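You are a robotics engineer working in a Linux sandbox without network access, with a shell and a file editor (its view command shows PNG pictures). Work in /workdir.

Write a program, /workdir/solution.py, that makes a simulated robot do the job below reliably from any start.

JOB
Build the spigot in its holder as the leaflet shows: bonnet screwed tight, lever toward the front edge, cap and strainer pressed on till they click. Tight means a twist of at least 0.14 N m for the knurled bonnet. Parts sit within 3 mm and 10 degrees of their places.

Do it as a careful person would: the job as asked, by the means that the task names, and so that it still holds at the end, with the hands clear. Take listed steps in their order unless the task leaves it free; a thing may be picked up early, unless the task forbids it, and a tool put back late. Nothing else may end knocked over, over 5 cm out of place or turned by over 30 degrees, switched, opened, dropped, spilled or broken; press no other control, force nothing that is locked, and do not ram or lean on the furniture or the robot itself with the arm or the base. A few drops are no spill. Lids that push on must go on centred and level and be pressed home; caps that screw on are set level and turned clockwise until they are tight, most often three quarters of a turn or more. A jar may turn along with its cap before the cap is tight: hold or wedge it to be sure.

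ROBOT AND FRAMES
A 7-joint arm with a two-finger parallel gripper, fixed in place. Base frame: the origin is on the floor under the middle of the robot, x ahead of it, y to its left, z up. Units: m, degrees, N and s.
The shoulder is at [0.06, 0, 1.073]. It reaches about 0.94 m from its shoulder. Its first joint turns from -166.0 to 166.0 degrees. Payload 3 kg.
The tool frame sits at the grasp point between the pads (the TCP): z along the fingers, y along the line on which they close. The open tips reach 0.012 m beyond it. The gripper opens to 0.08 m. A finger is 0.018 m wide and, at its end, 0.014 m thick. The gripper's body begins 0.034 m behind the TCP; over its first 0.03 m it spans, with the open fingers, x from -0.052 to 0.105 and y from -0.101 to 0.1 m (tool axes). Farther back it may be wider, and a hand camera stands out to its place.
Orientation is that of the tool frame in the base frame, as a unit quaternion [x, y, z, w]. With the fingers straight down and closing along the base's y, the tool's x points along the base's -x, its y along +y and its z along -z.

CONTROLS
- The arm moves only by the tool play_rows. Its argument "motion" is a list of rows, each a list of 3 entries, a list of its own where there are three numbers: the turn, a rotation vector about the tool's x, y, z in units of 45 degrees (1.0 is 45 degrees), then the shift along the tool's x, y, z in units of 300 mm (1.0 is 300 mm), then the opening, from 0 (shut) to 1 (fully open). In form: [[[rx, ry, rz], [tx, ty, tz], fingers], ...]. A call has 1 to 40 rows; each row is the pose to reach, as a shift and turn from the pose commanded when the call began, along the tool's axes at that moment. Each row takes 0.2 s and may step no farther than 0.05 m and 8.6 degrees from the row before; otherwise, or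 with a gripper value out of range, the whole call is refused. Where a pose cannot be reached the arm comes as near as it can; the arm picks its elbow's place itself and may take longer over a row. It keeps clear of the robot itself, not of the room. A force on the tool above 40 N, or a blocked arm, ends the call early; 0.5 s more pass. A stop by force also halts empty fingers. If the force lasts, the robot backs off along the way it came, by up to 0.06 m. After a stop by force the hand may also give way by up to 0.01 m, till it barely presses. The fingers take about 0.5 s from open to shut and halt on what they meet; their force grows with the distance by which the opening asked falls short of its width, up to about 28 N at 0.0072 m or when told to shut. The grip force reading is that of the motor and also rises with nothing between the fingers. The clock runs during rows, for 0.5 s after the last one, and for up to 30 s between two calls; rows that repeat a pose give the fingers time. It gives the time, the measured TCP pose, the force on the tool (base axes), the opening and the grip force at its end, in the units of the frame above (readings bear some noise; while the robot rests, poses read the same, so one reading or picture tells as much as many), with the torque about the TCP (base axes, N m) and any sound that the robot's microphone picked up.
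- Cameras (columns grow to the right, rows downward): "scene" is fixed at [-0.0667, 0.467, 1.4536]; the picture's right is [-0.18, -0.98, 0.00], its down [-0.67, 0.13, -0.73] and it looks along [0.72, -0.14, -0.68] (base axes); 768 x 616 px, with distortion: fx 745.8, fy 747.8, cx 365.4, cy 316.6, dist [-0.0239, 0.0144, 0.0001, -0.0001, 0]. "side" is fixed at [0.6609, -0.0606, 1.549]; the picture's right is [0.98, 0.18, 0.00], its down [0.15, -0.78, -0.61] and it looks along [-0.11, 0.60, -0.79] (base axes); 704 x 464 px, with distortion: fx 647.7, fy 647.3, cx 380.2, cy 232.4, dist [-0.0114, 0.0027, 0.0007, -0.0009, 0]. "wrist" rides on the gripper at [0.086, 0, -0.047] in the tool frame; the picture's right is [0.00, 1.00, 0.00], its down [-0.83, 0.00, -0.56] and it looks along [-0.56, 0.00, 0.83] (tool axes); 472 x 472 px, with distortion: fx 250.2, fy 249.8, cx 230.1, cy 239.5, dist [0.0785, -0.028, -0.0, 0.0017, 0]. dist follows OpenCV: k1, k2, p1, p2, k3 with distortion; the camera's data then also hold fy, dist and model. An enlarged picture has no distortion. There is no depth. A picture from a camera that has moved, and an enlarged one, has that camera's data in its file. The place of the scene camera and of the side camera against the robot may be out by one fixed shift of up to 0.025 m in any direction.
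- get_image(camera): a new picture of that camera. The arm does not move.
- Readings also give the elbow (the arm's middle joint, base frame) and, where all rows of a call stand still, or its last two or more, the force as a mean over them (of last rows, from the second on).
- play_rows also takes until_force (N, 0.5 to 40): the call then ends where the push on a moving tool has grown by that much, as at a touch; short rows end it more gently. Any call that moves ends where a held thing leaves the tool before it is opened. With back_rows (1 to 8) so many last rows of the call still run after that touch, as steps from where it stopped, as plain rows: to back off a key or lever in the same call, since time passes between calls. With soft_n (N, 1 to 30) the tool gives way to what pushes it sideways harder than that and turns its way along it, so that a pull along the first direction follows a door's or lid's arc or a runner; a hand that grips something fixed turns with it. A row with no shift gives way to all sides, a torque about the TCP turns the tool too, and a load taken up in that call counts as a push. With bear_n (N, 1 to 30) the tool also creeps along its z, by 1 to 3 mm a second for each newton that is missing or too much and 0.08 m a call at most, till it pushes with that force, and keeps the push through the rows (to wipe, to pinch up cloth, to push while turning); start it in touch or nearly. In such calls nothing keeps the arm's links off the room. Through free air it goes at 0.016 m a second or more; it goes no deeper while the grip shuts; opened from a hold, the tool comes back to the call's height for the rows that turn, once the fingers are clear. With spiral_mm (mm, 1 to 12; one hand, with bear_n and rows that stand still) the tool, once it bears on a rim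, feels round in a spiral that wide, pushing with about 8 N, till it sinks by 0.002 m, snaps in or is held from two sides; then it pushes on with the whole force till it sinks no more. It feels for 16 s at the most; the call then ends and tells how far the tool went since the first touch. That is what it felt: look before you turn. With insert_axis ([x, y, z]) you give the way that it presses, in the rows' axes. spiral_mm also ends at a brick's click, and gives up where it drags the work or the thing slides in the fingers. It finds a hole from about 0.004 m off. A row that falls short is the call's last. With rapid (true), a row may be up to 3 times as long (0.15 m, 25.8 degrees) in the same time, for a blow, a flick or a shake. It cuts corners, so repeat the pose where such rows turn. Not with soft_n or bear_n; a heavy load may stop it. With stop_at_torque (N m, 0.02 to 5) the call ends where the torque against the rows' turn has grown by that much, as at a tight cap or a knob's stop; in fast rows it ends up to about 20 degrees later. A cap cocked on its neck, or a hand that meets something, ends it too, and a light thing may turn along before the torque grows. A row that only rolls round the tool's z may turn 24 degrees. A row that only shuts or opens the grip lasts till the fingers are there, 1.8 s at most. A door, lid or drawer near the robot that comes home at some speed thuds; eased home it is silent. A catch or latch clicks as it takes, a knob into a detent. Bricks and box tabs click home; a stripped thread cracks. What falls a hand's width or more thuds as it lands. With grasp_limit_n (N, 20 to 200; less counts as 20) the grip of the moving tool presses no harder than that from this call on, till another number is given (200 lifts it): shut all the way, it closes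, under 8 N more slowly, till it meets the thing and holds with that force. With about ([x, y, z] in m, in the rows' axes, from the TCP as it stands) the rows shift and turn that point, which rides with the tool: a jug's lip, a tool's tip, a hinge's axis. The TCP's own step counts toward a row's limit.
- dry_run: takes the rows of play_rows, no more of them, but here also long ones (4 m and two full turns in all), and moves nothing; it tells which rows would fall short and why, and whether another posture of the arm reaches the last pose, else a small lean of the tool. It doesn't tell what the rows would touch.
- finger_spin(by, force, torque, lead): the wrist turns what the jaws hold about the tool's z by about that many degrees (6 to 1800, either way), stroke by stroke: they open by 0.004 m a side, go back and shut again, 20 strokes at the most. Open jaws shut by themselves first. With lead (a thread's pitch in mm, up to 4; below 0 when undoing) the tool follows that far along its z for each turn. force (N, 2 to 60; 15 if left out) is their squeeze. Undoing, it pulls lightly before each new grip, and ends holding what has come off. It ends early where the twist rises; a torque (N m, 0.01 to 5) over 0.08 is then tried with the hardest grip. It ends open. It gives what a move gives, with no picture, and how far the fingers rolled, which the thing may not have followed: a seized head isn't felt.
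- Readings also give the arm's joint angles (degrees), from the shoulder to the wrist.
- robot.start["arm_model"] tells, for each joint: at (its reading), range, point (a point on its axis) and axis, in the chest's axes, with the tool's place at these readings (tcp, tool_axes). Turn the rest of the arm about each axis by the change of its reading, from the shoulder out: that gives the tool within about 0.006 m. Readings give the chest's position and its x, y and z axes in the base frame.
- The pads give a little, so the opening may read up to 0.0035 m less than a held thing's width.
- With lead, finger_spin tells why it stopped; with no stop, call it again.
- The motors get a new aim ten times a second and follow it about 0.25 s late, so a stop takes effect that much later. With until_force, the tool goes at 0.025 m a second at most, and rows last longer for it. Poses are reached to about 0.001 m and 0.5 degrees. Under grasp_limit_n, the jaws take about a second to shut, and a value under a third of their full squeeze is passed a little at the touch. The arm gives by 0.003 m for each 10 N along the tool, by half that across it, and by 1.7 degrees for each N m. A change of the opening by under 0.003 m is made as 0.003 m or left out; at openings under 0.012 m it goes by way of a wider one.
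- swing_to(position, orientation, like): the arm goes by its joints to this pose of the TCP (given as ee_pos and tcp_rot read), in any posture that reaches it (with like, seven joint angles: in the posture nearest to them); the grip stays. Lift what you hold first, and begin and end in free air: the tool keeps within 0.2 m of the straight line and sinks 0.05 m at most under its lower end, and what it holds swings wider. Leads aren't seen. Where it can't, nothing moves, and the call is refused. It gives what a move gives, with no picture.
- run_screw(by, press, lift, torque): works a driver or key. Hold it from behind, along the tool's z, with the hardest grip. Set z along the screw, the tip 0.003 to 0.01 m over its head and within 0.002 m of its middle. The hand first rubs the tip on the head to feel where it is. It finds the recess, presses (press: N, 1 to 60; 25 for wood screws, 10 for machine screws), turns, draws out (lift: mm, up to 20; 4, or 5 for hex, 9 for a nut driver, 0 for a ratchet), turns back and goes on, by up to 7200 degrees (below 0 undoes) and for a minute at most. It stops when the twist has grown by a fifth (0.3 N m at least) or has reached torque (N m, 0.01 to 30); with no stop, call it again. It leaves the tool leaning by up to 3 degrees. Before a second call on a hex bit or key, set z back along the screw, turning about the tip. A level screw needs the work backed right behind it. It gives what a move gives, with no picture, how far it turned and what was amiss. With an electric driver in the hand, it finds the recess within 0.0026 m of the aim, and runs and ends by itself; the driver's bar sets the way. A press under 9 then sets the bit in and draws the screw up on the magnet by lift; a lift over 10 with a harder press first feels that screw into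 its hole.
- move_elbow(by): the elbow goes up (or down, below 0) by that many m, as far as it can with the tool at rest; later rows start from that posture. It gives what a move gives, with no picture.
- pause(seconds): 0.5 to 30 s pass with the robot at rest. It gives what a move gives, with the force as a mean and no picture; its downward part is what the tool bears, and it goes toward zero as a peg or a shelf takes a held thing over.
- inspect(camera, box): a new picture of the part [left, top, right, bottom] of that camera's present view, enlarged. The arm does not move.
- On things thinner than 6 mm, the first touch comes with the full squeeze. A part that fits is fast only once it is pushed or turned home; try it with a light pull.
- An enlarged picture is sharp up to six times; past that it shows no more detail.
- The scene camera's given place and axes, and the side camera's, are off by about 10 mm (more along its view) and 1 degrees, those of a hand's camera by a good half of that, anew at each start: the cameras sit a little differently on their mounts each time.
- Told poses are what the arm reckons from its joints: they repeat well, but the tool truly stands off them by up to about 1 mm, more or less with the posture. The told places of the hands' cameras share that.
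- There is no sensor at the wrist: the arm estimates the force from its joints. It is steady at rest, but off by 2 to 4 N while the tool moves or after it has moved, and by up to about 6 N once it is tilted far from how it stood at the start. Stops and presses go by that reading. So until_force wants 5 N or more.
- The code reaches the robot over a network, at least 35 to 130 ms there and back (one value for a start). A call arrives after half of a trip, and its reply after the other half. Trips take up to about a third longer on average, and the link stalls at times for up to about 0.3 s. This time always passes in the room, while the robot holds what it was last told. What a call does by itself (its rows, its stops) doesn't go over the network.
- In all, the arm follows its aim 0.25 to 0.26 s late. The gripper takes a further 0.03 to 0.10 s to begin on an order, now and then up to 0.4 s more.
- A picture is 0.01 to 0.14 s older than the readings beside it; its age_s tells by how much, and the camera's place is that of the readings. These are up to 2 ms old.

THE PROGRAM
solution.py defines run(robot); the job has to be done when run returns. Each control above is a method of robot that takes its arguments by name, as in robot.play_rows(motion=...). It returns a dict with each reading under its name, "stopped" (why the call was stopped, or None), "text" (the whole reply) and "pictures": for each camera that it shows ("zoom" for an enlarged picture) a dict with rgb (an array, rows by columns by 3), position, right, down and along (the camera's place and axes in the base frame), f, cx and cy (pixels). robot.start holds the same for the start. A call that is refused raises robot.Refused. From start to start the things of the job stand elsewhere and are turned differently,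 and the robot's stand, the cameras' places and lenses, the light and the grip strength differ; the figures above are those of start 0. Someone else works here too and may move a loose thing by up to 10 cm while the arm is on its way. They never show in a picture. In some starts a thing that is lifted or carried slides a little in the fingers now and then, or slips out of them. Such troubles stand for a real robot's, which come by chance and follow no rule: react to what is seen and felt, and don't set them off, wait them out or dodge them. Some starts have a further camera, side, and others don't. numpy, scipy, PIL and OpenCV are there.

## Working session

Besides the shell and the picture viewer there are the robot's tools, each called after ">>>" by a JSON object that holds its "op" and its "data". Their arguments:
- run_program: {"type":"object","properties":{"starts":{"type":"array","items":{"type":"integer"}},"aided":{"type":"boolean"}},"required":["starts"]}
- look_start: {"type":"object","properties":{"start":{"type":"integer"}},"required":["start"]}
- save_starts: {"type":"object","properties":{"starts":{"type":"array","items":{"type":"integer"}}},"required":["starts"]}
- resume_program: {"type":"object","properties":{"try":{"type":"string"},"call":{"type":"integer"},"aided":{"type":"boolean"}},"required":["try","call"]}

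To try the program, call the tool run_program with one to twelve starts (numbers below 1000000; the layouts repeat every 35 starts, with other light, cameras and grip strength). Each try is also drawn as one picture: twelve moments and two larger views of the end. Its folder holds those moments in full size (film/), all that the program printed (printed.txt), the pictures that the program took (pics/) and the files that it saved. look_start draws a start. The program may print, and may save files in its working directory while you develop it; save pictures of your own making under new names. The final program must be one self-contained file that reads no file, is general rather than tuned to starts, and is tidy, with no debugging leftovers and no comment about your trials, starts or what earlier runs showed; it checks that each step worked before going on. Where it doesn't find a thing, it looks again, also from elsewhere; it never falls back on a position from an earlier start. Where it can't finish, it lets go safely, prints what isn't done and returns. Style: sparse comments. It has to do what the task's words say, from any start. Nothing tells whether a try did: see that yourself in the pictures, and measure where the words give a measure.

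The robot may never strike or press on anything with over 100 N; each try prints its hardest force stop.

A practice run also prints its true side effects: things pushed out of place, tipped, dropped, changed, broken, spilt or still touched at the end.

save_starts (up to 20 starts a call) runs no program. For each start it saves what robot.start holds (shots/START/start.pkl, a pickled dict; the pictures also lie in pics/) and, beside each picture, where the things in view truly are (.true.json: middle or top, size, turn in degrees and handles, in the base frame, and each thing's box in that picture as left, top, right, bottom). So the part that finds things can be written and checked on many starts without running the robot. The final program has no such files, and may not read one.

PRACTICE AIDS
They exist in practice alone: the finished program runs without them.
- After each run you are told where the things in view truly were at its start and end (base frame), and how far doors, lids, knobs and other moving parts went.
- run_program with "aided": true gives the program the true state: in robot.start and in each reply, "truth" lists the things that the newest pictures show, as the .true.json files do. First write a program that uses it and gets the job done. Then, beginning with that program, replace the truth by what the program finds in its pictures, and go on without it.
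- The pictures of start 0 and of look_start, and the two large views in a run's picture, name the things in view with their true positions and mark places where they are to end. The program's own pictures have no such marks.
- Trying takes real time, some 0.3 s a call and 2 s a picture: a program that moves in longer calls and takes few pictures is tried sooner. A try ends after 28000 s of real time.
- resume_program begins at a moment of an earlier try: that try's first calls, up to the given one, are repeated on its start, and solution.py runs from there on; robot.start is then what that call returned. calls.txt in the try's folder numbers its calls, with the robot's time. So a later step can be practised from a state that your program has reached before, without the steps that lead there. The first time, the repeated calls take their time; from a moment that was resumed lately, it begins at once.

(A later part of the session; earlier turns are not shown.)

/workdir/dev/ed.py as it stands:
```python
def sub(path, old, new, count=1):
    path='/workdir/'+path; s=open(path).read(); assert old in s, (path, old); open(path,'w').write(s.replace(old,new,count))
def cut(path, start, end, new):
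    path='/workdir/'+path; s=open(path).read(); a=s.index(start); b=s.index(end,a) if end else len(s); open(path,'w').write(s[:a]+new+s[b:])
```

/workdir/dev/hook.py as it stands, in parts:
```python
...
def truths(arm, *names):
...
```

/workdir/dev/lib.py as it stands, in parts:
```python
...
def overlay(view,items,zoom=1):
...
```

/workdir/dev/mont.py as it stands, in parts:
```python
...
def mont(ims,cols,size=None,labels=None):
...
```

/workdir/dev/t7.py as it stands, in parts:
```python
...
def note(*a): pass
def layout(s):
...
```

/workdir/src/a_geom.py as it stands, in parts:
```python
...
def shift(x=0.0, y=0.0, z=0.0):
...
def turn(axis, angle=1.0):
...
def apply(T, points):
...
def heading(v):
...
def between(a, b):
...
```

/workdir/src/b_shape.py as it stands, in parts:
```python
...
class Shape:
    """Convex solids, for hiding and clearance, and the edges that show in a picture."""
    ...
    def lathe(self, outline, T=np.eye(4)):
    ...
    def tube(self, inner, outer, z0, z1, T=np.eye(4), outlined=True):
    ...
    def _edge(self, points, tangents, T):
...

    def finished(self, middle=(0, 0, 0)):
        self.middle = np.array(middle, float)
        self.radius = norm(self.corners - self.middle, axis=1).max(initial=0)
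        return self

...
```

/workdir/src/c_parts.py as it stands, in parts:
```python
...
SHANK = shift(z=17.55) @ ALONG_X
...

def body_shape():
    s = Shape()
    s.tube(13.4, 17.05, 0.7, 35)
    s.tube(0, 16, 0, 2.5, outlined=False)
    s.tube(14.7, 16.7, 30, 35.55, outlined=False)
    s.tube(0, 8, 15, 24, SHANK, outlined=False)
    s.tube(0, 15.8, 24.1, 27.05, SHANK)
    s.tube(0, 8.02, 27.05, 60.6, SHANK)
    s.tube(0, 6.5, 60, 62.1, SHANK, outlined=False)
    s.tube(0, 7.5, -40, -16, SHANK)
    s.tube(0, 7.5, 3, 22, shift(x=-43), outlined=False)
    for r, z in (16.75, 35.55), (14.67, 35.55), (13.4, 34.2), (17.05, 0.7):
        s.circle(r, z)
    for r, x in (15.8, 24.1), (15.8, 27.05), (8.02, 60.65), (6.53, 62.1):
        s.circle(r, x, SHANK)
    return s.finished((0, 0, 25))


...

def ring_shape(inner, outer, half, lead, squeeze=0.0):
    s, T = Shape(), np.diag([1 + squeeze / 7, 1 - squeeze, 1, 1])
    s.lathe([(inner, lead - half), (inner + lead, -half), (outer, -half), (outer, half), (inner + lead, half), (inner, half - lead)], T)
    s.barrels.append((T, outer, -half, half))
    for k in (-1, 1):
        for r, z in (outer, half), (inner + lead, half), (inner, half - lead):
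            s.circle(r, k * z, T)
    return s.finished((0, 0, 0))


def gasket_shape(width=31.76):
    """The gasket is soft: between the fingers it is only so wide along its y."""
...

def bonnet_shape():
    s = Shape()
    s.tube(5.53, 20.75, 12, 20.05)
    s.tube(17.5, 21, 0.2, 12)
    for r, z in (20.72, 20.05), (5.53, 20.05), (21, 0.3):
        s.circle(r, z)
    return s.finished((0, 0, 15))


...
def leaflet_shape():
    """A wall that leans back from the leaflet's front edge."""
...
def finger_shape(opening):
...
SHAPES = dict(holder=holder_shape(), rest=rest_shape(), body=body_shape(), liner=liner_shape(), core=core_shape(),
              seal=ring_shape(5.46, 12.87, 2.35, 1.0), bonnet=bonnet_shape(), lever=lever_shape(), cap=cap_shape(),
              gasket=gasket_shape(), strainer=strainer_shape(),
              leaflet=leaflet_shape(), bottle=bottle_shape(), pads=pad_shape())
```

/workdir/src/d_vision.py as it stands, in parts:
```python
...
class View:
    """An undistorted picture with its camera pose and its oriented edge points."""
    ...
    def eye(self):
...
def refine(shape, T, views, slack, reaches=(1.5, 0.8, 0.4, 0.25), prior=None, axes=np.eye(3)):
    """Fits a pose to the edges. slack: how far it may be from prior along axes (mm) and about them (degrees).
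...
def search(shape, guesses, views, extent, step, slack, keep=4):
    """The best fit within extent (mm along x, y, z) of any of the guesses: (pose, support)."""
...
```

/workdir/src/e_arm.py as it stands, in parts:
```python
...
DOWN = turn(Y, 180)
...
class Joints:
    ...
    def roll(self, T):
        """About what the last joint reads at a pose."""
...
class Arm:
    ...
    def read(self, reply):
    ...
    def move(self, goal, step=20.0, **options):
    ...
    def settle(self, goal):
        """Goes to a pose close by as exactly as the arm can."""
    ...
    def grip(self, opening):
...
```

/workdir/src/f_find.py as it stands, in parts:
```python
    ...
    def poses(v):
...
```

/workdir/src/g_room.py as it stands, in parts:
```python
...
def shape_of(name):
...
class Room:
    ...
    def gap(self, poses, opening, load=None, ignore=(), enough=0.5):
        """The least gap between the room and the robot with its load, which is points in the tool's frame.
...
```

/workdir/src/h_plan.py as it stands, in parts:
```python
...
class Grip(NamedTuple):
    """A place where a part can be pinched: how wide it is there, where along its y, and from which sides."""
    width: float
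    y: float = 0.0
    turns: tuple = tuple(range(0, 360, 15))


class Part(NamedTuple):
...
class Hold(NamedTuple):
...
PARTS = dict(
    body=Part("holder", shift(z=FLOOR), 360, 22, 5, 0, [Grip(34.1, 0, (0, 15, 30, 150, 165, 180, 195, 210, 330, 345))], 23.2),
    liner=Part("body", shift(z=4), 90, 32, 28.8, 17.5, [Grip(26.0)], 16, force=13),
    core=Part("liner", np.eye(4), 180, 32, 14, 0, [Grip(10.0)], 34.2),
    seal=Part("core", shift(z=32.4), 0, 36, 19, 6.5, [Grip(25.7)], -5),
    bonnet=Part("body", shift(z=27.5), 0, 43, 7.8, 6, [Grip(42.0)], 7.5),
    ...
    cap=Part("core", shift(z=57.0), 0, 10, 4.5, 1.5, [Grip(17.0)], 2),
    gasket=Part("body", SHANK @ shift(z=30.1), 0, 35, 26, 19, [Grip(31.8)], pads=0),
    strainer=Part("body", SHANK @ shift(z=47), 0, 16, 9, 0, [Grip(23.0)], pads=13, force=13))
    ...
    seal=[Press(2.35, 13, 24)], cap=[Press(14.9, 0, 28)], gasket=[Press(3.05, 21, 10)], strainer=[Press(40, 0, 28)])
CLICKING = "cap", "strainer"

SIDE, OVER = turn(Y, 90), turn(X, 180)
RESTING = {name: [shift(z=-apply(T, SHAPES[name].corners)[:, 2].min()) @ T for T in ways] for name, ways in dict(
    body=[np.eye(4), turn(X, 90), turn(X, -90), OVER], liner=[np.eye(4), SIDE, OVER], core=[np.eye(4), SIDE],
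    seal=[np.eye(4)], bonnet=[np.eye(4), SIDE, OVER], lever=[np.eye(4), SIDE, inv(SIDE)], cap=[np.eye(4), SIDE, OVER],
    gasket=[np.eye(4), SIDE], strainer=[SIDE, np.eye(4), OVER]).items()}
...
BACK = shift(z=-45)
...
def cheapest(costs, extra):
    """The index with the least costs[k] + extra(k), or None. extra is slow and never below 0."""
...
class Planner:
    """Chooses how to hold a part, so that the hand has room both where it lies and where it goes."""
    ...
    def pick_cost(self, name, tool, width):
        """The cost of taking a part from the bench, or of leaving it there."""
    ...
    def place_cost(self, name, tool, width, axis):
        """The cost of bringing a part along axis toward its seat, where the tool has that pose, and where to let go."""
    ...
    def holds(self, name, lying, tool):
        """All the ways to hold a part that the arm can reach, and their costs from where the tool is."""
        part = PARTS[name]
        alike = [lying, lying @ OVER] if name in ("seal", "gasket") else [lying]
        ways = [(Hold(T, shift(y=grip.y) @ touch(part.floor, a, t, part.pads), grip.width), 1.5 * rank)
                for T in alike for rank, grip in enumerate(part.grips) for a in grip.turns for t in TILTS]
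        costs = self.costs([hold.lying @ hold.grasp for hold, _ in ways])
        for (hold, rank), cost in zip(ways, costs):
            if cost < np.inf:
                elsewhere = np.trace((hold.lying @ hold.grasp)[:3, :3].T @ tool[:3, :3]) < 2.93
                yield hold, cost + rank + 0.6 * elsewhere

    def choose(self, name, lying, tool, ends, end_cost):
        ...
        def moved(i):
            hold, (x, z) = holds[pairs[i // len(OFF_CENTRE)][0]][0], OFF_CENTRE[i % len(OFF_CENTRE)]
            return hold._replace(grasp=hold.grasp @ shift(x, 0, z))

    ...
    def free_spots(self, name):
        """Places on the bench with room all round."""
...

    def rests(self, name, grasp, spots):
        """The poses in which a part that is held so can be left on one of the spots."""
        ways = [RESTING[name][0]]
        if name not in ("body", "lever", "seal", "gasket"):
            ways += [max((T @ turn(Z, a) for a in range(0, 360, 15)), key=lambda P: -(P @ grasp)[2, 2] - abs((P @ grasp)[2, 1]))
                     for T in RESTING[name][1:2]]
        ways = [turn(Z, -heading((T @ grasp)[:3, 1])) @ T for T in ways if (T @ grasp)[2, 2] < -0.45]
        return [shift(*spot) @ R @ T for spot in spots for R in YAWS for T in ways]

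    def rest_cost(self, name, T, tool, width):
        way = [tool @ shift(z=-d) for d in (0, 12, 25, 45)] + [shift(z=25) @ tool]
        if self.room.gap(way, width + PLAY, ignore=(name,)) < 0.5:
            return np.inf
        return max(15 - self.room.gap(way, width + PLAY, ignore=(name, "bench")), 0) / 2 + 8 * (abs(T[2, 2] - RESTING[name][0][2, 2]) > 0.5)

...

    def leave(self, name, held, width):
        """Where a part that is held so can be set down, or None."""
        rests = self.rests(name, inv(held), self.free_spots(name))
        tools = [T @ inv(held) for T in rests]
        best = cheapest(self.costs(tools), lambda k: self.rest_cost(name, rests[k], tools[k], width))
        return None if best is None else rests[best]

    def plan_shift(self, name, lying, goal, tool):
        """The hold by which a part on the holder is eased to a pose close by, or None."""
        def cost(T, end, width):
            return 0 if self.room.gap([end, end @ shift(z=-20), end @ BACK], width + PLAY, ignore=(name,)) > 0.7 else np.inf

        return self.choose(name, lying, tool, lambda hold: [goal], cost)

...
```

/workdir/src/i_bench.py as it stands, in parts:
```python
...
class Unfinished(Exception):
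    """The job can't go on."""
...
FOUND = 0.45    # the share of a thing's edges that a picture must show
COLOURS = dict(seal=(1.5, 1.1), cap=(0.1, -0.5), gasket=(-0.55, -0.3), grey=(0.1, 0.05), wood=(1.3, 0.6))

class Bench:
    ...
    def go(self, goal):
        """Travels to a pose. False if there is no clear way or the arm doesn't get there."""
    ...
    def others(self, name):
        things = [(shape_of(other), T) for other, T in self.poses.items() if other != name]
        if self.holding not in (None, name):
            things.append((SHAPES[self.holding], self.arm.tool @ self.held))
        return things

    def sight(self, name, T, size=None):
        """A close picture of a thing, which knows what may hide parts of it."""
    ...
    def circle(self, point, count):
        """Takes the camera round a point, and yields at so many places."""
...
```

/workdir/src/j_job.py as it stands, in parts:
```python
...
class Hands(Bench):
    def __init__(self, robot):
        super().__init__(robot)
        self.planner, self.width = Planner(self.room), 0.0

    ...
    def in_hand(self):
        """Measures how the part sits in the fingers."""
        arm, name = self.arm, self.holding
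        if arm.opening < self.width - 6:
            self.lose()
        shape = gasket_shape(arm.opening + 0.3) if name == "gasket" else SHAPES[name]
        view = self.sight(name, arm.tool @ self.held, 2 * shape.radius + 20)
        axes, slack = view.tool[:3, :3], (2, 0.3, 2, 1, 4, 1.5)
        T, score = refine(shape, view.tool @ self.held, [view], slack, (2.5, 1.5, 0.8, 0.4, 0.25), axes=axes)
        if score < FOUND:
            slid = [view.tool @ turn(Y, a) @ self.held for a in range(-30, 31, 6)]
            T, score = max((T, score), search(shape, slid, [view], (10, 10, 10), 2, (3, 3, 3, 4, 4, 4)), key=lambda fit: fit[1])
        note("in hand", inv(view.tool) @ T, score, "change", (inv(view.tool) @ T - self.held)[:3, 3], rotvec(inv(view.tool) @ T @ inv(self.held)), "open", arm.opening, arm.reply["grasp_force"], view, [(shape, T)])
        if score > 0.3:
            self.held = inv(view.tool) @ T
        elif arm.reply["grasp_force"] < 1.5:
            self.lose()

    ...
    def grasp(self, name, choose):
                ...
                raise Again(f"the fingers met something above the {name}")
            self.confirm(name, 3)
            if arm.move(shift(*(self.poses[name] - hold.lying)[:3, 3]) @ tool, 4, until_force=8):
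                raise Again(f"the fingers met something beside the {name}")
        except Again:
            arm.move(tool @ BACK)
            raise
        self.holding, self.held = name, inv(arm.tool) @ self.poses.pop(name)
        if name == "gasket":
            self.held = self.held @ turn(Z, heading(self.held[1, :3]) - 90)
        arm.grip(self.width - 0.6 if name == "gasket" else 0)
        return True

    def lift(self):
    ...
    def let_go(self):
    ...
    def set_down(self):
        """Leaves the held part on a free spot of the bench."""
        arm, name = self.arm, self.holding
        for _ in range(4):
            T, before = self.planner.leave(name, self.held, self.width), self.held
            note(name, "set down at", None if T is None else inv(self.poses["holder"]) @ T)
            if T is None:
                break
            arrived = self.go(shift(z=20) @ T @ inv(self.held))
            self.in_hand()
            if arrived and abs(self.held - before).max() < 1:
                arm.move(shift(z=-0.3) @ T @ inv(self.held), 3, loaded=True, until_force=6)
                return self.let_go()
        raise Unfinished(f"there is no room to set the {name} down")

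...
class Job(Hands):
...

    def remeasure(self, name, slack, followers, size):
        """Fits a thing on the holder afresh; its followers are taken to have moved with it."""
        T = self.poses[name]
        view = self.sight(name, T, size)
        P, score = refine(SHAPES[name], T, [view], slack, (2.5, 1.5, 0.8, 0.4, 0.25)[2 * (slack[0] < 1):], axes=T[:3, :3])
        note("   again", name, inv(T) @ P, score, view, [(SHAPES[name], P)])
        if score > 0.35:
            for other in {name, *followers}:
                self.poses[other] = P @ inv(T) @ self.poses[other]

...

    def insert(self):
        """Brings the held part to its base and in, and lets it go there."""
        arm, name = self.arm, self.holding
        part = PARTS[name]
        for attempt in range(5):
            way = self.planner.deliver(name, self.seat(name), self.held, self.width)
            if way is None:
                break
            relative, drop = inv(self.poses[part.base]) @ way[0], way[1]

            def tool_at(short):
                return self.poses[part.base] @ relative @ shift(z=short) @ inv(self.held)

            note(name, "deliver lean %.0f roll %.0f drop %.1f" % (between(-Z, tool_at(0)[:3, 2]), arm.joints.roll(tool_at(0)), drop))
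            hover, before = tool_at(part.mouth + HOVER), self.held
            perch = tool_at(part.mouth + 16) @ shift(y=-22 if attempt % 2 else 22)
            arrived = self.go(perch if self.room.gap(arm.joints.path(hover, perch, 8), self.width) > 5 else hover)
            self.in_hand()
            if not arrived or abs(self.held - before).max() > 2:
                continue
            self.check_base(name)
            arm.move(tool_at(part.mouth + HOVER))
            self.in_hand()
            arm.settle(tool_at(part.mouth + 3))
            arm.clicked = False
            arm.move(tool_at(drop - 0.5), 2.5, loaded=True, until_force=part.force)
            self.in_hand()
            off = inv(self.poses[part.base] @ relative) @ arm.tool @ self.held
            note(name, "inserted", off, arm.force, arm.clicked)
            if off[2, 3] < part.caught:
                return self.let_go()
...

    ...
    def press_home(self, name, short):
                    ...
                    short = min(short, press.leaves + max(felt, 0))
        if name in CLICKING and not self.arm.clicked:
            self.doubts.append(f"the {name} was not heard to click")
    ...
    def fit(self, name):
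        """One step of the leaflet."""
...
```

View /workdir/v/m1.png

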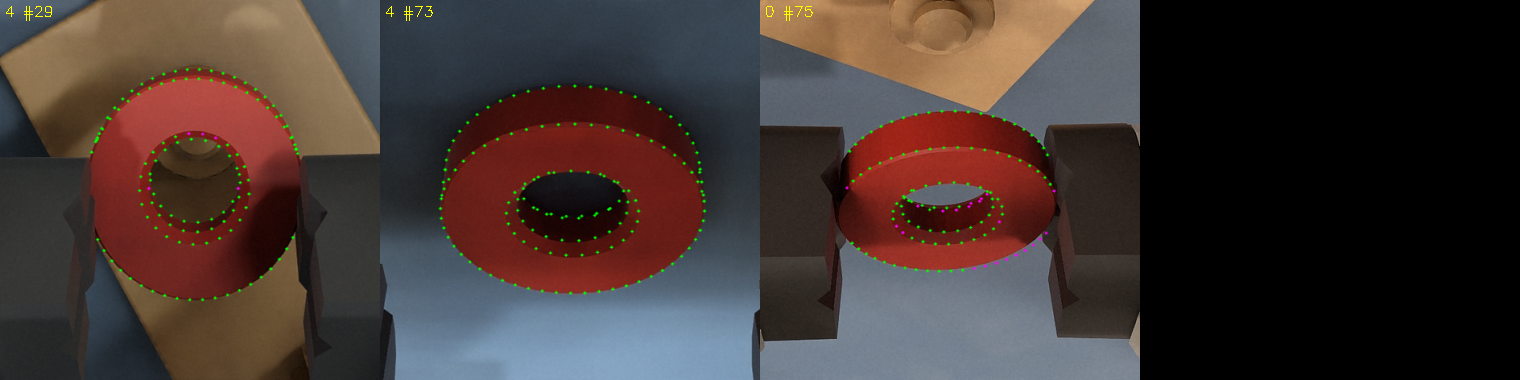

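```bash
cd /workdir && python3 - <<'E'
exec(open('dev/ed.py').read())
sub('src/b_shape.py','''    def finished(self''','''    def add(self, other, T):
        self.solids += [(P @ inv(T), *solid) for P, *solid in other.solids]
        self.barrels += [(T @ P, *barrel) for P, *barrel in other.barrels]
        self.corners = np.vstack([self.corners, apply(T, other.corners)])
        self._edge(other.points, other.tangents, T)

    def finished(self''')
cut('src/c_parts.py','def ring_shape(','def bonnet_shape','''def ring_shape(name, width=99.0):
    """The rings are soft: between the fingers they are only so wide along their y."""
    inner, outer, half, lead = RINGS[name]
    squeeze = max(1 - width / 2 / outer, 0)
    s, T = Shape(), np.diag([1 + squeeze / 7, 1 - squeeze, 1, 1])
    s.lathe([(inner, lead - half), (inner + lead, -half), (outer, -half), (outer, half), (inner + lead, half), (inner, half - lead)], T)
    s.barrels.append((T, outer, -half, half))
    for k in (-1, 1):
        for r, z in (outer, half), (inner + lead, half), (inner, half - lead):
            s.circle(r, k * z, T)
    return s.finished((0, 0, 0))


''')
sub('src/c_parts.py','''ARROW = ''','''RINGS = dict(seal=(5.46, 12.87, 2.35, 1.0), gasket=(8.4, 15.88, 3.05, 1.22))
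ARROW = ''')
sub('src/c_parts.py','seal=ring_shape(5.46, 12.87, 2.35, 1.0)','seal=ring_shape("seal")')
sub('src/c_parts.py','gasket=gasket_shape()','gasket=ring_shape("gasket")')
sub('src/h_plan.py','''    width: float


PARTS''','''    width: float
    across: bool = True     # the whole part is between the fingers, not only its wall


PARTS''')
sub('src/h_plan.py','''shift(z=32.4), 0, 36, 19, 6.5,''','''shift(z=32.4), 0, 36, 29, 22,''')
sub('src/h_plan.py','''0, 35, 26, 19, [Grip(31.8)]''','''0, 35, 27, 20, [Grip(31.8)]''')
sub('src/h_plan.py','''if name in ("seal", "gasket") else [lying]''','''if name in RINGS else [lying]''')
sub('src/h_plan.py','''        costs = self.costs([hold.lying''','''        if name == "gasket":
            ways = [(hold, 12) for hold, _ in ways]
            ways += [(Hold(T, turn(Z, a) @ F @ shift(x, 9) @ turn(X, 90), 6.1, False), 0)
                     for T in alike for F in (np.eye(4), OVER) for a in range(0, 360, 15) for x in (-18.6, 18.6)]
        costs = self.costs([hold.lying''')
sub('src/h_plan.py','''hold.grasp @ shift(x, 0, z))''','''hold.grasp @ shift(x * hold.across, 0, z))''')
sub('src/h_plan.py','''if name not in ("body", "lever", "seal", "gasket"):''','''if name not in ("body", "lever", *RINGS):''')
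cut('src/h_plan.py','    def leave(','    def plan_shift','''    def leave(self, name, held, width):
        """Where a part that is held so can be set down and from what height it has to fall there, or None."""
        rests = self.rests(name, inv(held), self.free_spots(name))
        for height in (0, 5, 10, 16):
            tools = [shift(z=height) @ T @ inv(held) for T in rests]
            best = cheapest(self.costs(tools), lambda k: self.rest_cost(name, rests[k], tools[k], width))
            if best is not None:
                return rests[best], height
        return None

''')
cut('src/h_plan.py','    def rests(','        return [shift(*spot)','''    def rests(self, name, grasp, spots):
        """The poses in which a part that is held so can be left on one of the spots."""
        ways = [RESTING[name][0]] + [RESTING[name][0] @ OVER] * (name in RINGS)
        if name not in ("body", "lever", "seal"):
            ways.append(max((RESTING[name][1] @ turn(Z, a) for a in range(0, 360, 15)), key=lambda P: -(P @ grasp)[2, 2] - abs((P @ grasp)[2, 1])))
        ways = [turn(Z, -heading((T @ grasp)[:3, 1])) @ T for T in ways if (T @ grasp)[2, 2] < -0.45]
''')
sub('src/h_plan.py','8 * (abs(T[2, 2] - RESTING[name][0][2, 2]) > 0.5)','8 * (abs(abs(T[2, 2]) - abs(RESTING[name][0][2, 2])) > 0.5)')
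sub('src/i_bench.py','cap=(0.1, -0.5), gasket=(-0.55, -0.3), grey=(0.1, 0.05)','cap=(0.1, -0.3), gasket=(-0.45, -0.25), grey=(0.15, 0.07)')
sub('src/j_job.py','''self.planner, self.width = Planner(self.room), 0.0''','''self.planner, self.width, self.gentle = Planner(self.room), 0.0, False''')
sub('src/j_job.py','''gasket_shape(arm.opening + 0.3) if name == "gasket" else SHAPES[name]''','''ring_shape(name, arm.opening + 0.3) if self.gentle else SHAPES[name]''')
sub('src/j_job.py','''        if name == "gasket":
            self.held = self.held @ turn(Z, heading(self.held[1, :3]) - 90)
        arm.grip(self.width - 0.6 if name == "gasket" else 0)''','''        self.gentle = name in RINGS and hold.across
        if self.gentle:
            self.held = self.held @ turn(Z, heading(self.held[1, :3]) - 90)
        arm.grip(self.width - 0.7 if self.gentle else 0)''')
sub('src/j_job.py','''        if arm.opening < self.width - 6:''','''        if arm.opening < self.width - min(6, 0.7 * self.width):''')
cut('src/j_job.py','            T, before = self.planner.leave','        raise Unfinished(f"there is no room to set','''            way, before = self.planner.leave(name, self.held, self.width), self.held
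            if way is None:
                break
            T, height = way
            note(name, "set down at", inv(self.poses["holder"]) @ T, height)
            arrived = self.go(shift(z=20) @ T @ inv(self.held))
            self.in_hand()
            if arrived and abs(self.held - before).max() < 1:
                arm.move(shift(z=height - 0.3) @ T @ inv(self.held), 3, loaded=True, until_force=6)
                self.let_go()
                self.poses[name] = shift(z=-height) @ self.poses[name]
                return
''')
cut('src/j_job.py','    def remeasure(','    def insert(','''    def remeasure(self, names, slack, followers, size):
        """Fits things on the holder afresh, as one piece; their followers are taken to have moved with them."""
        T, shape = self.poses[names[0]], Shape()
        for name in names:
            shape.add(SHAPES[name], inv(T) @ self.poses[name])
        shape.finished(SHAPES[names[0]].middle)
        view = self.sight(names[0], T, size)
        guesses = [T @ shift(x) for x in (0, -1.3, 1.3, -2.6, 2.6, -4, 4) if abs(x) < 3 * slack[0] - 0.6]
        P, score = max((refine(shape, P, [view], slack, (0.8, 0.4, 0.25), T, T[:3, :3]) for P in guesses), key=lambda fit: fit[1])
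        note("   again", names[0], inv(T) @ P, score, view, [(shape, P)])
        if score > 0.35:
            for other in {*names, *followers}:
                self.poses[other] = P @ inv(T) @ self.poses[other]

    def check_base(self, name):
        self.remeasure(["holder"], (0.6, 0.6, 0.6, 0, 0, 0), self.built, 125)
        if self.built:
            stack = [other for other in ("body", "bonnet") if other in self.built and other != name or other == "body"]
            self.remeasure(stack, (1.6, 0.5, 0.05, 0, 0, 1.5), self.built, 120)
        if PARTS[name].base == "core" and "cap" not in self.built:
            self.remeasure(["core"], (0.4, 0.4, 0.05, 0.3, 0.3, 2), (), 75)

''')
sub('src/j_job.py','''        if name in CLICKING and not''','''        note("   truth", truths(self.arm, name, "body"))
        if name in CLICKING and not''')
E
grep -n "gasket_shape" -r src dev/t7.py; (OMP_NUM_THREADS=1 python3 dev/t7.py 0 1 2 4 5 7 8 9 10 11 > /tmp/a.txt & OMP_NUM_THREADS=1 python3 dev/t7.py 12 13 14 16 18 20 24 28 31 33 > /tmp/b.txt; wait); cat /tmp/a.txt /tmp/b.txt | sed 's/|bon.*|gas/ ... gas/; s/^\([0-9]*\) .*|sea/\1 sea/'
```

```text
0 sea 0>0 p0 ... gas 0>10w6 p20|str 23>20 p0 8s
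1 sea 20>20 p0 ... gas 15>10w6 p20|str 13>11 p0 7s
2 sea 0>0 p0 ... gas 0>10w6 p20|str 13>11 p0 6s
4 seal NONE p0 ... gas 30>5w6 p25|str 20>11 p0 7s
5 sea 20>20 p0 ... gas 15>10w6 p25|str 20>11 p0 16s
7 sea 10>10 p0 ... gas 0>10w6 p20|str 23>20 p0 11s
8 sea 28>28 p0 ... gas 30>15w6 p25|str 15>5d8 p0 15s
9 sea 0>0 p0 ... gas 15>15w6 p20|str 13>11 p0 9s
10 sea 0>0 p0 ... gas 15>0w6 p20|str 23>20 p0 9s
11 sea 0>0 p0 ... gas 10>11d23 p20|str 13>11 p0 18s
12 sea 0>0 p0 ... gas 0>10w6 p20|str 13>11 p0 7s
13 sea 10>10 p0 ... gas 15>0w6 p25|str 13>11 p15 11s
14 sea 28>28 p0 ... gas 15>5w6 p20|str 20>11 p0 11s
16 sea 10>10 p0 ... gas 0>10w6 p20|str 23>20 p0 12s
18 sea 0>0 p0 ... gas 0>10w6 p30|str 23>20 p0 5s
20 sea 28>28 p0 ... gas 30>10w6 p20|str 20>11 p0 16s
24 sea 0>0 p0 ... gas 0>10w6 p20|str 23>20 p0 11s
28 sea 20>20 p0 ... gas 15>10w6 p20|str 20>11 p0 12s
31 sea 20>20 p0 ... gas 18>11d23 p25|str 20>11 p0 16s
33 sea 20>20 p0 ... gas 33>36 p20|str 20>11 p0 17s
```

```bash
cd /workdir && cat > dev/t23.py <<'E'
exec(open('dev/t7.py').read().split("if __name__")[0])
for s in map(int,sys.argv[1:]):
    room=layout(s); H=room.poses['holder']
    for n,p in PARTS.items():
        seat=room.poses[p.base]@p.seat
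        if n=='gasket': break
        room.poses[n]=seat
    pl=Planner(room); T=room.poses['gasket']
    print(s,'holder',H[:2,3].round(),round(heading(H[:3,0])),'rest',(inv(H)@room.poses['rest'])[:2,3].round(),round(heading((inv(H)@room.poses['rest'])[:3,0])), 'leaflet',(inv(H)@room.poses['leaflet'])[:2,3].round() if 'leaflet' in room.poses else None)
    hs=[(h,c) for h,c in pl.holds('gasket',T,DOWN) if not h.across]
    print(' reachable',len(hs),'pickable',sum(pl.pick_cost('gasket',h.lying@h.grasp,h.width)<np.inf for h,c in hs))
    seen=set()
    for h,c in sorted(hs,key=lambda a:a[1])[:14]:
        t=h.lying@h.grasp; key=t.round(0).tobytes()
        if key in seen: continue
        seen.add(key)
        print('  lean',round(between(-Z,t[:3,2])),'roll',round(room.joints.roll(t)),{o:round(g,1) for o in room.poses if (g:=room.gap([t,t@BACK],14,ignore=[k for k in room.poses if k!=o],enough=-99))<0.7})
    G=[F@shift(x,9)@turn(X,90) for F in (np.eye(4),OVER) for x in(-18.6,18.6)]
    for g in G:
        ts=[seat@turn(Z,a)@g for a in range(0,360,15)]; cs=pl.costs(ts)
        print('  place',[(round(between(-Z,t[:3,2])),round(room.joints.roll(t)),pl.place_cost('gasket',t,6.1,seat[:3,2])[1]) for t,c in zip(ts,cs) if c<np.inf and pl.place_cost('gasket',t,6.1,seat[:3,2])[0]<np.inf])
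E
OMP_NUM_THREADS=1 python3 dev/t23.py 11 31 33
```

```text
Traceback (most recent call last):
  File "/workdir/dev/t23.py", line 9, in <module>
    print(s,'holder',H[:2,3].round(),round(heading(H[:3,0])),'rest',(inv(H)@room.poses['rest'])[:2,3].round(),round(heading((inv(H)@room.poses['rest'])[:3,0])), 'leaflet',(inv(H)@room.poses['leaflet'])[:2,3].round() if 'leaflet' in room.poses else None)
                                                                            ~~~~~~~~~~^^^^^^^^
KeyError: 'rest'
```

```bash
cd /workdir && sed -i "s/'rest',(inv(H)@room.poses\['rest'\])\[:2,3\].round(),round(heading((inv(H)@room.poses\['rest'\])\[:3,0\]))/'gasket',(inv(H)@T)[:2,3].round(),round(heading((inv(H)@T)[:3,2]))/" dev/t23.py; OMP_NUM_THREADS=1 python3 dev/t23.py 11 31 33 | sed 's/np.float64//g'
```

```text
11 holder [485. 505.] 0 gasket [89. 35.] 17 leaflet None
 reachable 40 pickable 0
  lean 0 roll -59 {'body': (-0.0), 'liner': (-3.1), 'core': (-2.6), 'seal': (0.1), 'bonnet': (-0.7), 'cap': (-2.7)}
  lean 0 roll -59 {'body': (-0.0), 'liner': (-3.1), 'core': (-2.6), 'seal': (0.1), 'bonnet': (-0.7), 'cap': (-2.7)}
  lean 0 roll -62 {'body': (-2.7), 'liner': (-4.2), 'core': (-3.5), 'seal': (-2.5), 'lever': (-4.7), 'bonnet': (-4.2), 'cap': (-4.7)}
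  lean 0 roll -62 {'body': (-2.7), 'liner': (-4.2), 'core': (-3.5), 'seal': (-2.5), 'lever': (-4.7), 'bonnet': (-4.2), 'cap': (-4.7)}
  lean 15 roll -58 {'body': (-3.6), 'liner': (-0.6), 'core': (-3.1), 'seal': (-3.0), 'lever': (-5.1), 'bonnet': (-5.2), 'cap': (-4.6)}
  lean 15 roll -58 {'body': (-3.6), 'liner': (-0.6), 'core': (-3.1), 'seal': (-3.0), 'lever': (-5.1), 'bonnet': (-5.2), 'cap': (-4.6)}
  lean 15 roll -63 {'body': (-3.3), 'liner': (-0.7), 'core': (-5.7), 'seal': (-1.4), 'lever': (-5.0), 'bonnet': (-5.3), 'cap': (-3.8)}
  lean 15 roll -63 {'body': (-3.3), 'liner': (-0.7), 'core': (-5.7), 'seal': (-1.4), 'lever': (-5.0), 'bonnet': (-5.3), 'cap': (-3.8)}
  lean 15 roll -66 {'body': (-1.9), 'liner': (-0.6), 'core': (-5.1), 'lever': (-8.4), 'bonnet': (-4.7)}
  lean 15 roll -66 {'body': (-1.9), 'liner': (-0.6), 'core': (-5.1), 'lever': (-8.4), 'bonnet': (-4.7)}
  lean 15 roll -56 {'body': (0.2), 'bonnet': (-3.7), 'holder': (0.6)}
  lean 15 roll -56 {'body': (0.2), 'bonnet': (-3.7), 'holder': (0.6)}
  lean 30 roll -67 {'body': (-4.7), 'liner': (-0.9), 'core': (-2.9), 'seal': (-3.3), 'lever': (-7.8), 'bonnet': (-4.9), 'cap': (-5.6)}
  lean 30 roll -67 {'body': (-4.7), 'liner': (-0.9), 'core': (-2.9), 'seal': (-3.3), 'lever': (-7.8), 'bonnet': (-4.9), 'cap': (-5.6)}
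  place [(60, 125, 20)]
  place []
  place [(15, -38, 20), (0, -41, 20)]
  place []
31 holder [424. 638.] 0 gasket [85. 28.] 0 leaflet None
 reachable 18 pickable 0
  lean 15 roll -37 {'body': (-5.6), 'liner': (-1.4), 'core': (-8.3), 'seal': (-0.8), 'lever': (-4.4), 'bonnet': (-5.8), 'cap': (-3.6), 'holder': (-3.6)}
  lean 15 roll -37 {'body': (-5.6), 'liner': (-1.4), 'core': (-8.3), 'seal': (-0.8), 'lever': (-4.4), 'bonnet': (-5.8), 'cap': (-3.6), 'holder': (-3.6)}
  lean 15 roll -35 {'bonnet': (-0.1), 'cap': (-3.4)}
  lean 15 roll -35 {'bonnet': (-0.1), 'cap': (-3.4)}
  lean 0 roll -35 {'body': (-4.0), 'liner': (-3.8), 'core': (-2.3), 'seal': (-3.8), 'lever': (-3.9), 'bonnet': (-4.5), 'cap': (-1.2)}
  lean 0 roll -35 {'body': (-4.0), 'liner': (-3.8), 'core': (-2.3), 'seal': (-3.8), 'lever': (-3.9), 'bonnet': (-4.5), 'cap': (-1.2)}
  lean 30 roll -39 {'body': (-6.3), 'liner': (-3.8), 'core': (-2.2), 'seal': (-3.1), 'lever': (-4.4), 'gasket': (-1.4), 'bonnet': (-5.5), 'cap': (-1.4), 'strainer': (-1.4), 'holder': (-7.4), 'bottle -1': (-1.4), 'bottle 0': (-1.4), 'bottle 1': (-1.4)}
  lean 30 roll -39 {'body': (-6.3), 'liner': (-3.8), 'core': (-2.2), 'seal': (-3.1), 'lever': (-4.4), 'gasket': (-1.4), 'bonnet': (-5.5), 'cap': (-1.4), 'strainer': (-1.4), 'holder': (-7.4), 'bottle -1': (-1.4), 'bottle 0': (-1.4), 'bottle 1': (-1.4)}
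  lean 30 roll -38 {'body': (-1.4), 'core': (-2.3), 'lever': (-4.4), 'bonnet': (-3.9), 'cap': (-4.1)}
  lean 30 roll -38 {'body': (-1.4), 'core': (-2.3), 'lever': (-4.4), 'bonnet': (-3.9), 'cap': (-4.1)}
  lean 45 roll -40 {'body': (-11.0), 'liner': (-11.0), 'core': (-11.0), 'seal': (-11.0), 'lever': (-11.0), 'gasket': (-11.0), 'bonnet': (-11.0), 'cap': (-11.0), 'strainer': (-11.0), 'holder': (-11.0), 'bottle -1': (-11.0), 'bottle 0': (-11.0), 'bottle 1': (-11.0)}
  lean 45 roll -40 {'body': (-11.0), 'liner': (-11.0), 'core': (-11.0), 'seal': (-11.0), 'lever': (-11.0), 'gasket': (-11.0), 'bonnet': (-11.0), 'cap': (-11.0), 'strainer': (-11.0), 'holder': (-11.0), 'bottle -1': (-11.0), 'bottle 0': (-11.0), 'bottle 1': (-11.0)}
  lean 45 roll -42 {'body': (-37.3), 'liner': (-37.3), 'core': (-37.3), 'seal': (-37.3), 'lever': (-37.3), 'gasket': (-37.3), 'bonnet': (-37.3), 'cap': (-37.3), 'strainer': (-37.3), 'holder': (-37.3), 'bottle -1': (-37.3), 'bottle 0': (-37.3), 'bottle 1': (-37.3)}
  lean 45 roll -42 {'body': (-37.3), 'liner': (-37.3), 'core': (-37.3), 'seal': (-37.3), 'lever': (-37.3), 'gasket': (-37.3), 'bonnet': (-37.3), 'cap': (-37.3), 'strainer': (-37.3), 'holder': (-37.3), 'bottle -1': (-37.3), 'bottle 0': (-37.3), 'bottle 1': (-37.3)}
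  place []
  place []
  place [(0, -31, 20)]
  place []
33 holder [394. 618.] 0 gasket [112.  53.] 19 leaflet None
 reachable 32 pickable 0
  lean 15 roll -57 {'body': (-3.2), 'bonnet': (-2.8)}
  lean 15 roll -57 {'body': (-3.2), 'bonnet': (-2.8)}
  lean 15 roll -55 {'bonnet': (-2.6)}
  lean 15 roll -55 {'bonnet': (-2.6)}
  lean 30 roll -58 {'body': (-3.1), 'bonnet': (-2.3)}
  lean 30 roll -58 {'body': (-3.1), 'bonnet': (-2.3)}
  lean 30 roll -60 {'body': (-5.5), 'liner': (-1.4), 'core': (-1.4), 'seal': (-1.4), 'lever': (-1.4), 'gasket': (-1.4), 'bonnet': (-1.4), 'cap': (-1.4), 'strainer': (-1.4), 'holder': (-1.4), 'bottle -1': (-1.4), 'bottle 0': (-1.4), 'bottle 1': (-1.4)}
  lean 30 roll -60 {'body': (-5.5), 'liner': (-1.4), 'core': (-1.4), 'seal': (-1.4), 'lever': (-1.4), 'gasket': (-1.4), 'bonnet': (-1.4), 'cap': (-1.4), 'strainer': (-1.4), 'holder': (-1.4), 'bottle -1': (-1.4), 'bottle 0': (-1.4), 'bottle 1': (-1.4)}
  lean 0 roll -54 {'body': (-2.3), 'bonnet': (-2.1)}
  lean 0 roll -54 {'body': (-2.3), 'bonnet': (-2.1)}
  lean 45 roll -61 {'body': (-11.0), 'liner': (-11.0), 'core': (-11.0), 'seal': (-11.0), 'lever': (-11.0), 'gasket': (-11.0), 'bonnet': (-11.0), 'cap': (-11.0), 'strainer': (-11.0), 'holder': (-11.0), 'bottle -1': (-11.0), 'bottle 0': (-11.0), 'bottle 1': (-11.0)}
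  lean 45 roll -61 {'body': (-11.0), 'liner': (-11.0), 'core': (-11.0), 'seal': (-11.0), 'lever': (-11.0), 'gasket': (-11.0), 'bonnet': (-11.0), 'cap': (-11.0), 'strainer': (-11.0), 'holder': (-11.0), 'bottle -1': (-11.0), 'bottle 0': (-11.0), 'bottle 1': (-11.0)}
  lean 45 roll -63 {'body': (-37.3), 'liner': (-37.3), 'core': (-37.3), 'seal': (-37.3), 'lever': (-37.3), 'gasket': (-37.3), 'bonnet': (-37.3), 'cap': (-37.3), 'strainer': (-37.3), 'holder': (-37.3), 'bottle -1': (-37.3), 'bottle 0': (-37.3), 'bottle 1': (-37.3)}
  lean 45 roll -63 {'body': (-37.3), 'liner': (-37.3), 'core': (-37.3), 'seal': (-37.3), 'lever': (-37.3), 'gasket': (-37.3), 'bonnet': (-37.3), 'cap': (-37.3), 'strainer': (-37.3), 'holder': (-37.3), 'bottle -1': (-37.3), 'bottle 0': (-37.3), 'bottle 1': (-37.3)}
  place []
  place []
  place [(0, -30, 20)]
  place []
```

```bash
cd /workdir && cat > dev/t24.py <<'E'
exec(open('dev/lib.py').read())
def note(*a): pass
tip=Shape(0.8); tip.tube(0,8.02,27.05,60.6,SHANK); tip.tube(0,6.5,60,62.1,SHANK,outlined=False); tip.circle(8.02,60.65,SHANK); tip.circle(6.53,62.1,SHANK); tip.finished((60,0,17.55))
ims=[]
for run,i in zip(sys.argv[1::2],map(int,sys.argv[2::2])):
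    D=pickle.load(open(f'runs/{run}/log.pkl','rb'))['views']; d=D[i]
    v=View(dict(rgb=cv2.imdecode(d['png'],1),f=d['f'],cx=d['centre'][0],cy=d['centre'][1]),d['pose']); v.tool=d['tool']
    B=d['poses']['body']; G=d['tool']@D[i+1]['held'][1]; g=ring_shape('gasket',d['opening']+0.3)
    v.screens=[(g,G,-0.1),(finger_shape(d['opening']),v.tool,0.3)]+[(SHAPES[n],d['poses'][n],0) for n in('bonnet','cap','lever')]
    P,s=search(tip,[B],[v],(1.5,1.5,1.5),0.5,(0.5,0.5,0.5,0,0,0))
    P,s=refine(tip,P,[v],(0.5,0.7,0.5,0,0,0),(0.4,0.25),B,B[:3,:3])
    print(run,i,'tip change',(inv(B)@P)[:3,3].round(2),round(s,2),'gasket in body',(inv(B)@G)[:3,3].round(2)-(0,0,17.55),'view angle',round(between(v.eye-G[:3,3],B[:3,0])))
    ims.append(overlay(v,[(tip,P)])[:,:,::-1].copy())
cv2.imwrite('v/m1.png',mont(ims,4,(380,380),None))
E
OMP_NUM_THREADS=1 python3 dev/t24.py 039_start2 160 039_start2 166 039_start0 153 035_start1 165
```

```text
039_start2 160 tip change [-0.02  0.45 -0.8 ] 0.83 gasket in body [ 7.02e+01 -8.00e-02 -7.00e-02] view angle 12
039_start2 166 tip change [ 0.25  0.17 -0.86] 0.82 gasket in body [70.53 -0.34  0.27] view angle 9
039_start0 153 tip change [-0.15 -0.96  0.07] 0.9 gasket in body [70.61  0.25  0.28] view angle 12
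035_start1 165 tip change [ 0.04  0.81 -0.7 ] 0.83 gasket in body [69.8  -0.41  0.2 ] view angle 12
```

```bash
cd /workdir && python3 - <<'E'
exec(open('dev/ed.py').read())
sub('src/c_parts.py','''def body_shape():
    s = Shape()
''','''def shank_shape():
    s = Shape(1.0)
    s.tube(0, 8.02, 27.05, 60.6, SHANK)
    s.tube(0, 6.5, 60, 62.1, SHANK, outlined=False)
    for r, x in (8.02, 60.65), (6.53, 62.1):
        s.circle(r, x, SHANK)
    return s.finished(apply(SHANK, (0, 0, 58)))


def body_shape():
    s = Shape()
    s.add(shank_shape(), np.eye(4))
''')
sub('src/c_parts.py','''    s.tube(0, 15.8, 24.1, 27.05, SHANK)
    s.tube(0, 8.02, 27.05, 60.6, SHANK)
    s.tube(0, 6.5, 60, 62.1, SHANK, outlined=False)
''','''    s.tube(0, 15.8, 24.1, 27.05, SHANK)
''')
sub('src/c_parts.py','''    for r, x in (15.8, 24.1), (15.8, 27.05), (8.02, 60.65), (6.53, 62.1):
        s.circle(r, x, SHANK)''','''    for x in (24.1, 27.05):
        s.circle(15.8, x, SHANK)''')
sub('src/c_parts.py','''leaflet=leaflet_shape(),''','''shank=shank_shape(), leaflet=leaflet_shape(),''')
sub('src/b_shape.py','''        self.corners = np.vstack([self.corners, apply(T, other.corners)])
''','''        self.hulls += [apply(T, hull) for hull in other.hulls]
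        self.corners = np.vstack(self.hulls)
''')
sub('src/h_plan.py','[(hold, 12) for hold','[(hold, 7) for hold')
sub('src/h_plan.py','''CLICKING = "cap", "strainer"''','''CLICKING = "cap", "strainer"
ON_SHANK = "gasket", "strainer"''')
sub('src/j_job.py','''    def insert(self):''','''    def shank_error(self):
        """The shift from where the shank's tip is thought to be to where it is seen."""
        shape, T = SHAPES["shank"], self.poses["body"]
        view = self.sight("shank", T, 45)
        P = search(shape, [T], [view], (1.5, 1.5, 1.5), 0.5, (0.5, 0.5, 0.5, 0, 0, 0))[0]
        P, score = refine(shape, P, [view], (0.5, 0.7, 0.5, 0, 0, 0), (0.4, 0.25), T, T[:3, :3])
        note("   shank", (inv(T) @ P)[:3, 3], score, view, [(shape, P)])
        return shift(*(P - T)[:3, 3] * (score > FOUND))

    def insert(self):''')
sub('src/j_job.py','''            relative, drop = inv(self.poses[part.base]) @ way[0], way[1]

            def tool_at(short):
                return self.poses''','''            relative, drop, error = inv(self.poses[part.base]) @ way[0], way[1], np.eye(4)

            def tool_at(short):
                return error @ self.poses''')
sub('src/j_job.py','''            self.in_hand()
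            arm.settle(''','''            self.in_hand()
            if name in ON_SHANK:
                error = self.shank_error()
            arm.settle(''')
sub('src/j_job.py','''            off = inv(self.poses[part.base] @ relative) @ arm.tool @ self.held''','''            off = inv(error @ self.poses[part.base] @ relative) @ arm.tool @ self.held''')
sub('src/i_bench.py','''        things = [(shape_of(other), T) for other, T in self.poses.items() if other != name]
        if self.holding not in (None, name):
            things.append((SHAPES[self.holding], self.arm.tool @ self.held))''','''        things = [(shape_of(other), T) for other, T in self.poses.items() if other != name]
        if self.holding not in (None, name):
            things.append((SHAPES[self.holding], self.arm.tool @ self.held))''')
sub('src/j_job.py','''        view = self.sight("shank", T, 45)
''','''        view = self.sight("body", T @ shift(*shape.middle - SHAPES["body"].middle), 45)
''')
sub('src/j_job.py','''        view = self.sight(names[0], T, size)
''','''        view = self.sight(names[0], T, size)
        view.screens = [screen for screen in view.screens if all(screen[0] is not SHAPES[name] for name in names)]
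''')
E
dev/build.sh dev/run_dev.py
```

```text
1922 solution.py
```

>>> {"op": "run_program", "data": {"starts": [0,1,2,4], "aided": true}}

```text
start 0: the program ran to its end; ended at 272 s after 288 calls; force stops 0; side effects: none; picture: runs/040_start0/film.png
truly, at the start (base frame, m): spigot body middle [0.444, 0.559, 0.758], turned 1.0 degrees; valve liner middle [0.666, 0.426, 0.755], turned 46.0 degrees; valve core middle [0.471, 0.409, 0.773], turned 50.0 degrees; stem seal middle [0.716, 0.389, 0.755], turned -30.0 degrees; spigot lever middle [0.52, 0.323, 0.746], turned -6.0 degrees; shank gasket middle [0.688, 0.341, 0.762], turned -120.0 degrees; knurled bonnet middle [0.524, 0.61, 0.75], turned -38.0 degrees; stem cap middle [0.528, 0.395, 0.748], turned -14.0 degrees; mesh strainer middle [0.663, 0.289, 0.757], turned 136.0 degrees
truly, at the end (base frame, m): spigot body middle [0.594, 0.474, 0.792], turned -45.0 degrees; valve liner middle [0.594, 0.475, 0.794], turned 135.0 degrees; valve core middle [0.594, 0.475, 0.811], turned 43.0 degrees; stem seal middle [0.594, 0.475, 0.832], turned -40.0 degrees; spigot lever middle [0.52, 0.323, 0.746], turned -6.0 degrees; shank gasket middle [0.688, 0.341, 0.762], turned -120.0 degrees; knurled bonnet middle [0.524, 0.61, 0.75], turned -38.0 degrees; stem cap middle [0.528, 0.395, 0.748], turned -14.0 degrees; mesh strainer middle [0.663, 0.289, 0.757], turned 136.0 degrees; parts rest middle [0.688, 0.34, 0.748], turned -30.0 degrees; gift bottle middle [0.31, 0.631, 0.812], turned -70.0 degrees; gift bottle middle [0.37, 0.691, 0.812], turned -45.0 degrees; spigot leaflet middle [0.768, 0.691, 0.873], turned -31.0 degrees; gift bottle middle [0.43, 0.751, 0.812], turned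 -20.0 degrees
FAILED Unfinished('the seal was not found')

start 1: the program ran to its end; ended at 257 s after 182 calls; force stops 0; side effects: none; picture: runs/040_start1/film.png
truly, at the start (base frame, m): spigot body middle [0.653, 0.496, 0.758], turned -120.0 degrees; valve liner middle [0.29, 0.452, 0.755], turned 67.0 degrees; valve core middle [0.29, 0.674, 0.773], turned 54.0 degrees; stem seal middle [0.566, 0.662, 0.755], turned -12.0 degrees; spigot lever middle [0.382, 0.438, 0.746], turned -75.0 degrees; shank gasket middle [0.555, 0.608, 0.762], turned -102.0 degrees; knurled bonnet middle [0.326, 0.524, 0.75], turned -165.0 degrees; stem cap middle [0.506, 0.473, 0.748], turned 111.0 degrees; mesh strainer middle [0.548, 0.551, 0.757], turned 155.0 degrees
truly, at the end (base frame, m): spigot body middle [0.434, 0.554, 0.792], turned 2.0 degrees; valve liner middle [0.433, 0.554, 0.794], turned 2.0 degrees; valve core middle [0.433, 0.554, 0.811], turned -1.0 degrees; stem seal middle [0.566, 0.662, 0.755], turned -12.0 degrees; spigot lever middle [0.382, 0.438, 0.746], turned -75.0 degrees; shank gasket middle [0.555, 0.608, 0.762], turned -102.0 degrees; knurled bonnet middle [0.326, 0.524, 0.75], turned -165.0 degrees; stem cap middle [0.506, 0.473, 0.748], turned 111.0 degrees; mesh strainer middle [0.548, 0.551, 0.757], turned 155.0 degrees; parts rest middle [0.555, 0.607, 0.748], turned -12.0 degrees; spigot leaflet middle [0.434, 0.869, 0.873], turned 8.0 degrees; ginger infuser middle [0.895, 0.645, 0.763], turned 0.0 degrees; mint infuser middle [0.895, 0.555, 0.763], turned 0.0 degrees; berry infuser middle [0.895, 0.465, 0.763], turned 0.0 degrees
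FAILED Unfinished('there is no room to set the seal down')

start 2: the program ran to its end; ended at 714 s after 514 calls; force stops 0; side effects: none; picture: runs/040_start2/film.png
truly, at the start (base frame, m): spigot body middle [0.212, 0.398, 0.758], turned 177.0 degrees; valve liner middle [0.323, 0.348, 0.755], turned -68.0 degrees; valve core middle [0.438, 0.357, 0.773], turned 102.0 degrees; stem seal middle [0.564, 0.528, 0.755], turned -37.0 degrees; spigot lever middle [0.439, 0.286, 0.746], turned 69.0 degrees; shank gasket middle [0.531, 0.484, 0.762], turned -127.0 degrees; knurled bonnet middle [0.37, 0.575, 0.75], turned -139.0 degrees; stem cap middle [0.522, 0.362, 0.748], turned -2.0 degrees; mesh strainer middle [0.5, 0.436, 0.757], turned 129.0 degrees; parts rest middle [0.53, 0.483, 0.748], turned -37.0 degrees; gift bottle middle [0.073, 0.45, 0.812], turned 0.0 degrees; gift bottle middle [0.073, 0.365, 0.812], turned -25.0 degrees; gift bottle middle [0.073, 0.535, 0.812], turned 25.0 degrees; spigot leaflet middle [0.334, 0.773, 0.873], turned -6.0 degrees
truly, at the end (base frame, m): spigot body middle [0.384, 0.455, 0.792], turned 0.0 degrees; valve liner middle [0.384, 0.455, 0.793], turned 0.0 degrees; valve core middle [0.384, 0.455, 0.811], turned 4.0 degrees; stem seal middle [0.384, 0.455, 0.811], turned -112.0 degrees; spigot lever middle [0.385, 0.434, 0.829], turned 4.0 degrees; shank gasket middle [0.414, 0.455, 0.792], turned -90.0 degrees; knurled bonnet middle [0.384, 0.455, 0.812], turned -179.0 degrees; stem cap middle [0.384, 0.455, 0.843], turned 21.0 degrees; mesh strainer middle [0.451, 0.455, 0.792], turned -90.0 degrees; parts rest middle [0.53, 0.483, 0.748], turned -37.0 degrees; spigot leaflet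 middle [0.334, 0.773, 0.873], turned -6.0 degrees; gift bottle middle [0.073, 0.45, 0.812], turned 0.0 degrees; gift bottle middle [0.073, 0.535, 0.812], turned 25.0 degrees; gift bottle middle [0.073, 0.365, 0.812], turned -25.0 degrees; mint infuser middle [0.845, 0.455, 0.763], turned 0.0 degrees; ginger infuser middle [0.845, 0.545, 0.763], turned 0.0 degrees
OK []

start 4: the program ran to its end; ended at 758 s after 535 calls; force stops 4, the hardest at 40 N; side effects: none; picture: runs/040_start4/film.png
truly, at the start (base frame, m): spigot body middle [0.597, 0.11, 0.758], turned 135.0 degrees; valve liner middle [0.656, 0.196, 0.755], turned -154.0 degrees; valve core middle [0.698, 0.318, 0.773], turned -46.0 degrees; stem seal middle [0.94, 0.046, 0.755], turned -54.0 degrees; spigot lever middle [0.75, -0.047, 0.746], turned 36.0 degrees; shank gasket middle [0.896, 0.013, 0.762], turned -144.0 degrees; knurled bonnet middle [0.701, 0.233, 0.75], turned -36.0 degrees; stem cap middle [0.746, -0.137, 0.748], turned -35.0 degrees; mesh strainer middle [0.853, -0.024, 0.757], turned 113.0 degrees
truly, at the end (base frame, m): spigot body middle [0.769, 0.086, 0.792], turned -45.0 degrees; valve liner middle [0.769, 0.086, 0.793], turned -135.0 degrees; valve core middle [0.769, 0.086, 0.811], turned -45.0 degrees; stem seal middle [0.769, 0.086, 0.811], turned 162.0 degrees; spigot lever middle [0.754, 0.071, 0.829], turned -45.0 degrees; shank gasket middle [0.79, 0.065, 0.792], turned 47.0 degrees; knurled bonnet middle [0.769, 0.086, 0.812], turned -110.0 degrees; stem cap middle [0.769, 0.086, 0.843], turned -20.0 degrees; mesh strainer middle [0.84, -0.004, 0.757], turned 27.0 degrees; parts rest middle [0.895, 0.013, 0.748], turned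 -54.0 degrees; mint infuser middle [1.096, -0.24, 0.763], turned -45.0 degrees; berry infuser middle [1.032, -0.304, 0.763], turned -45.0 degrees; ginger infuser middle [1.16, -0.177, 0.763], turned -45.0 degrees; spigot leaflet middle [0.957, 0.367, 0.873], turned -53.0 degrees
FAILED Unfinished('the strainer is not where it was')
```

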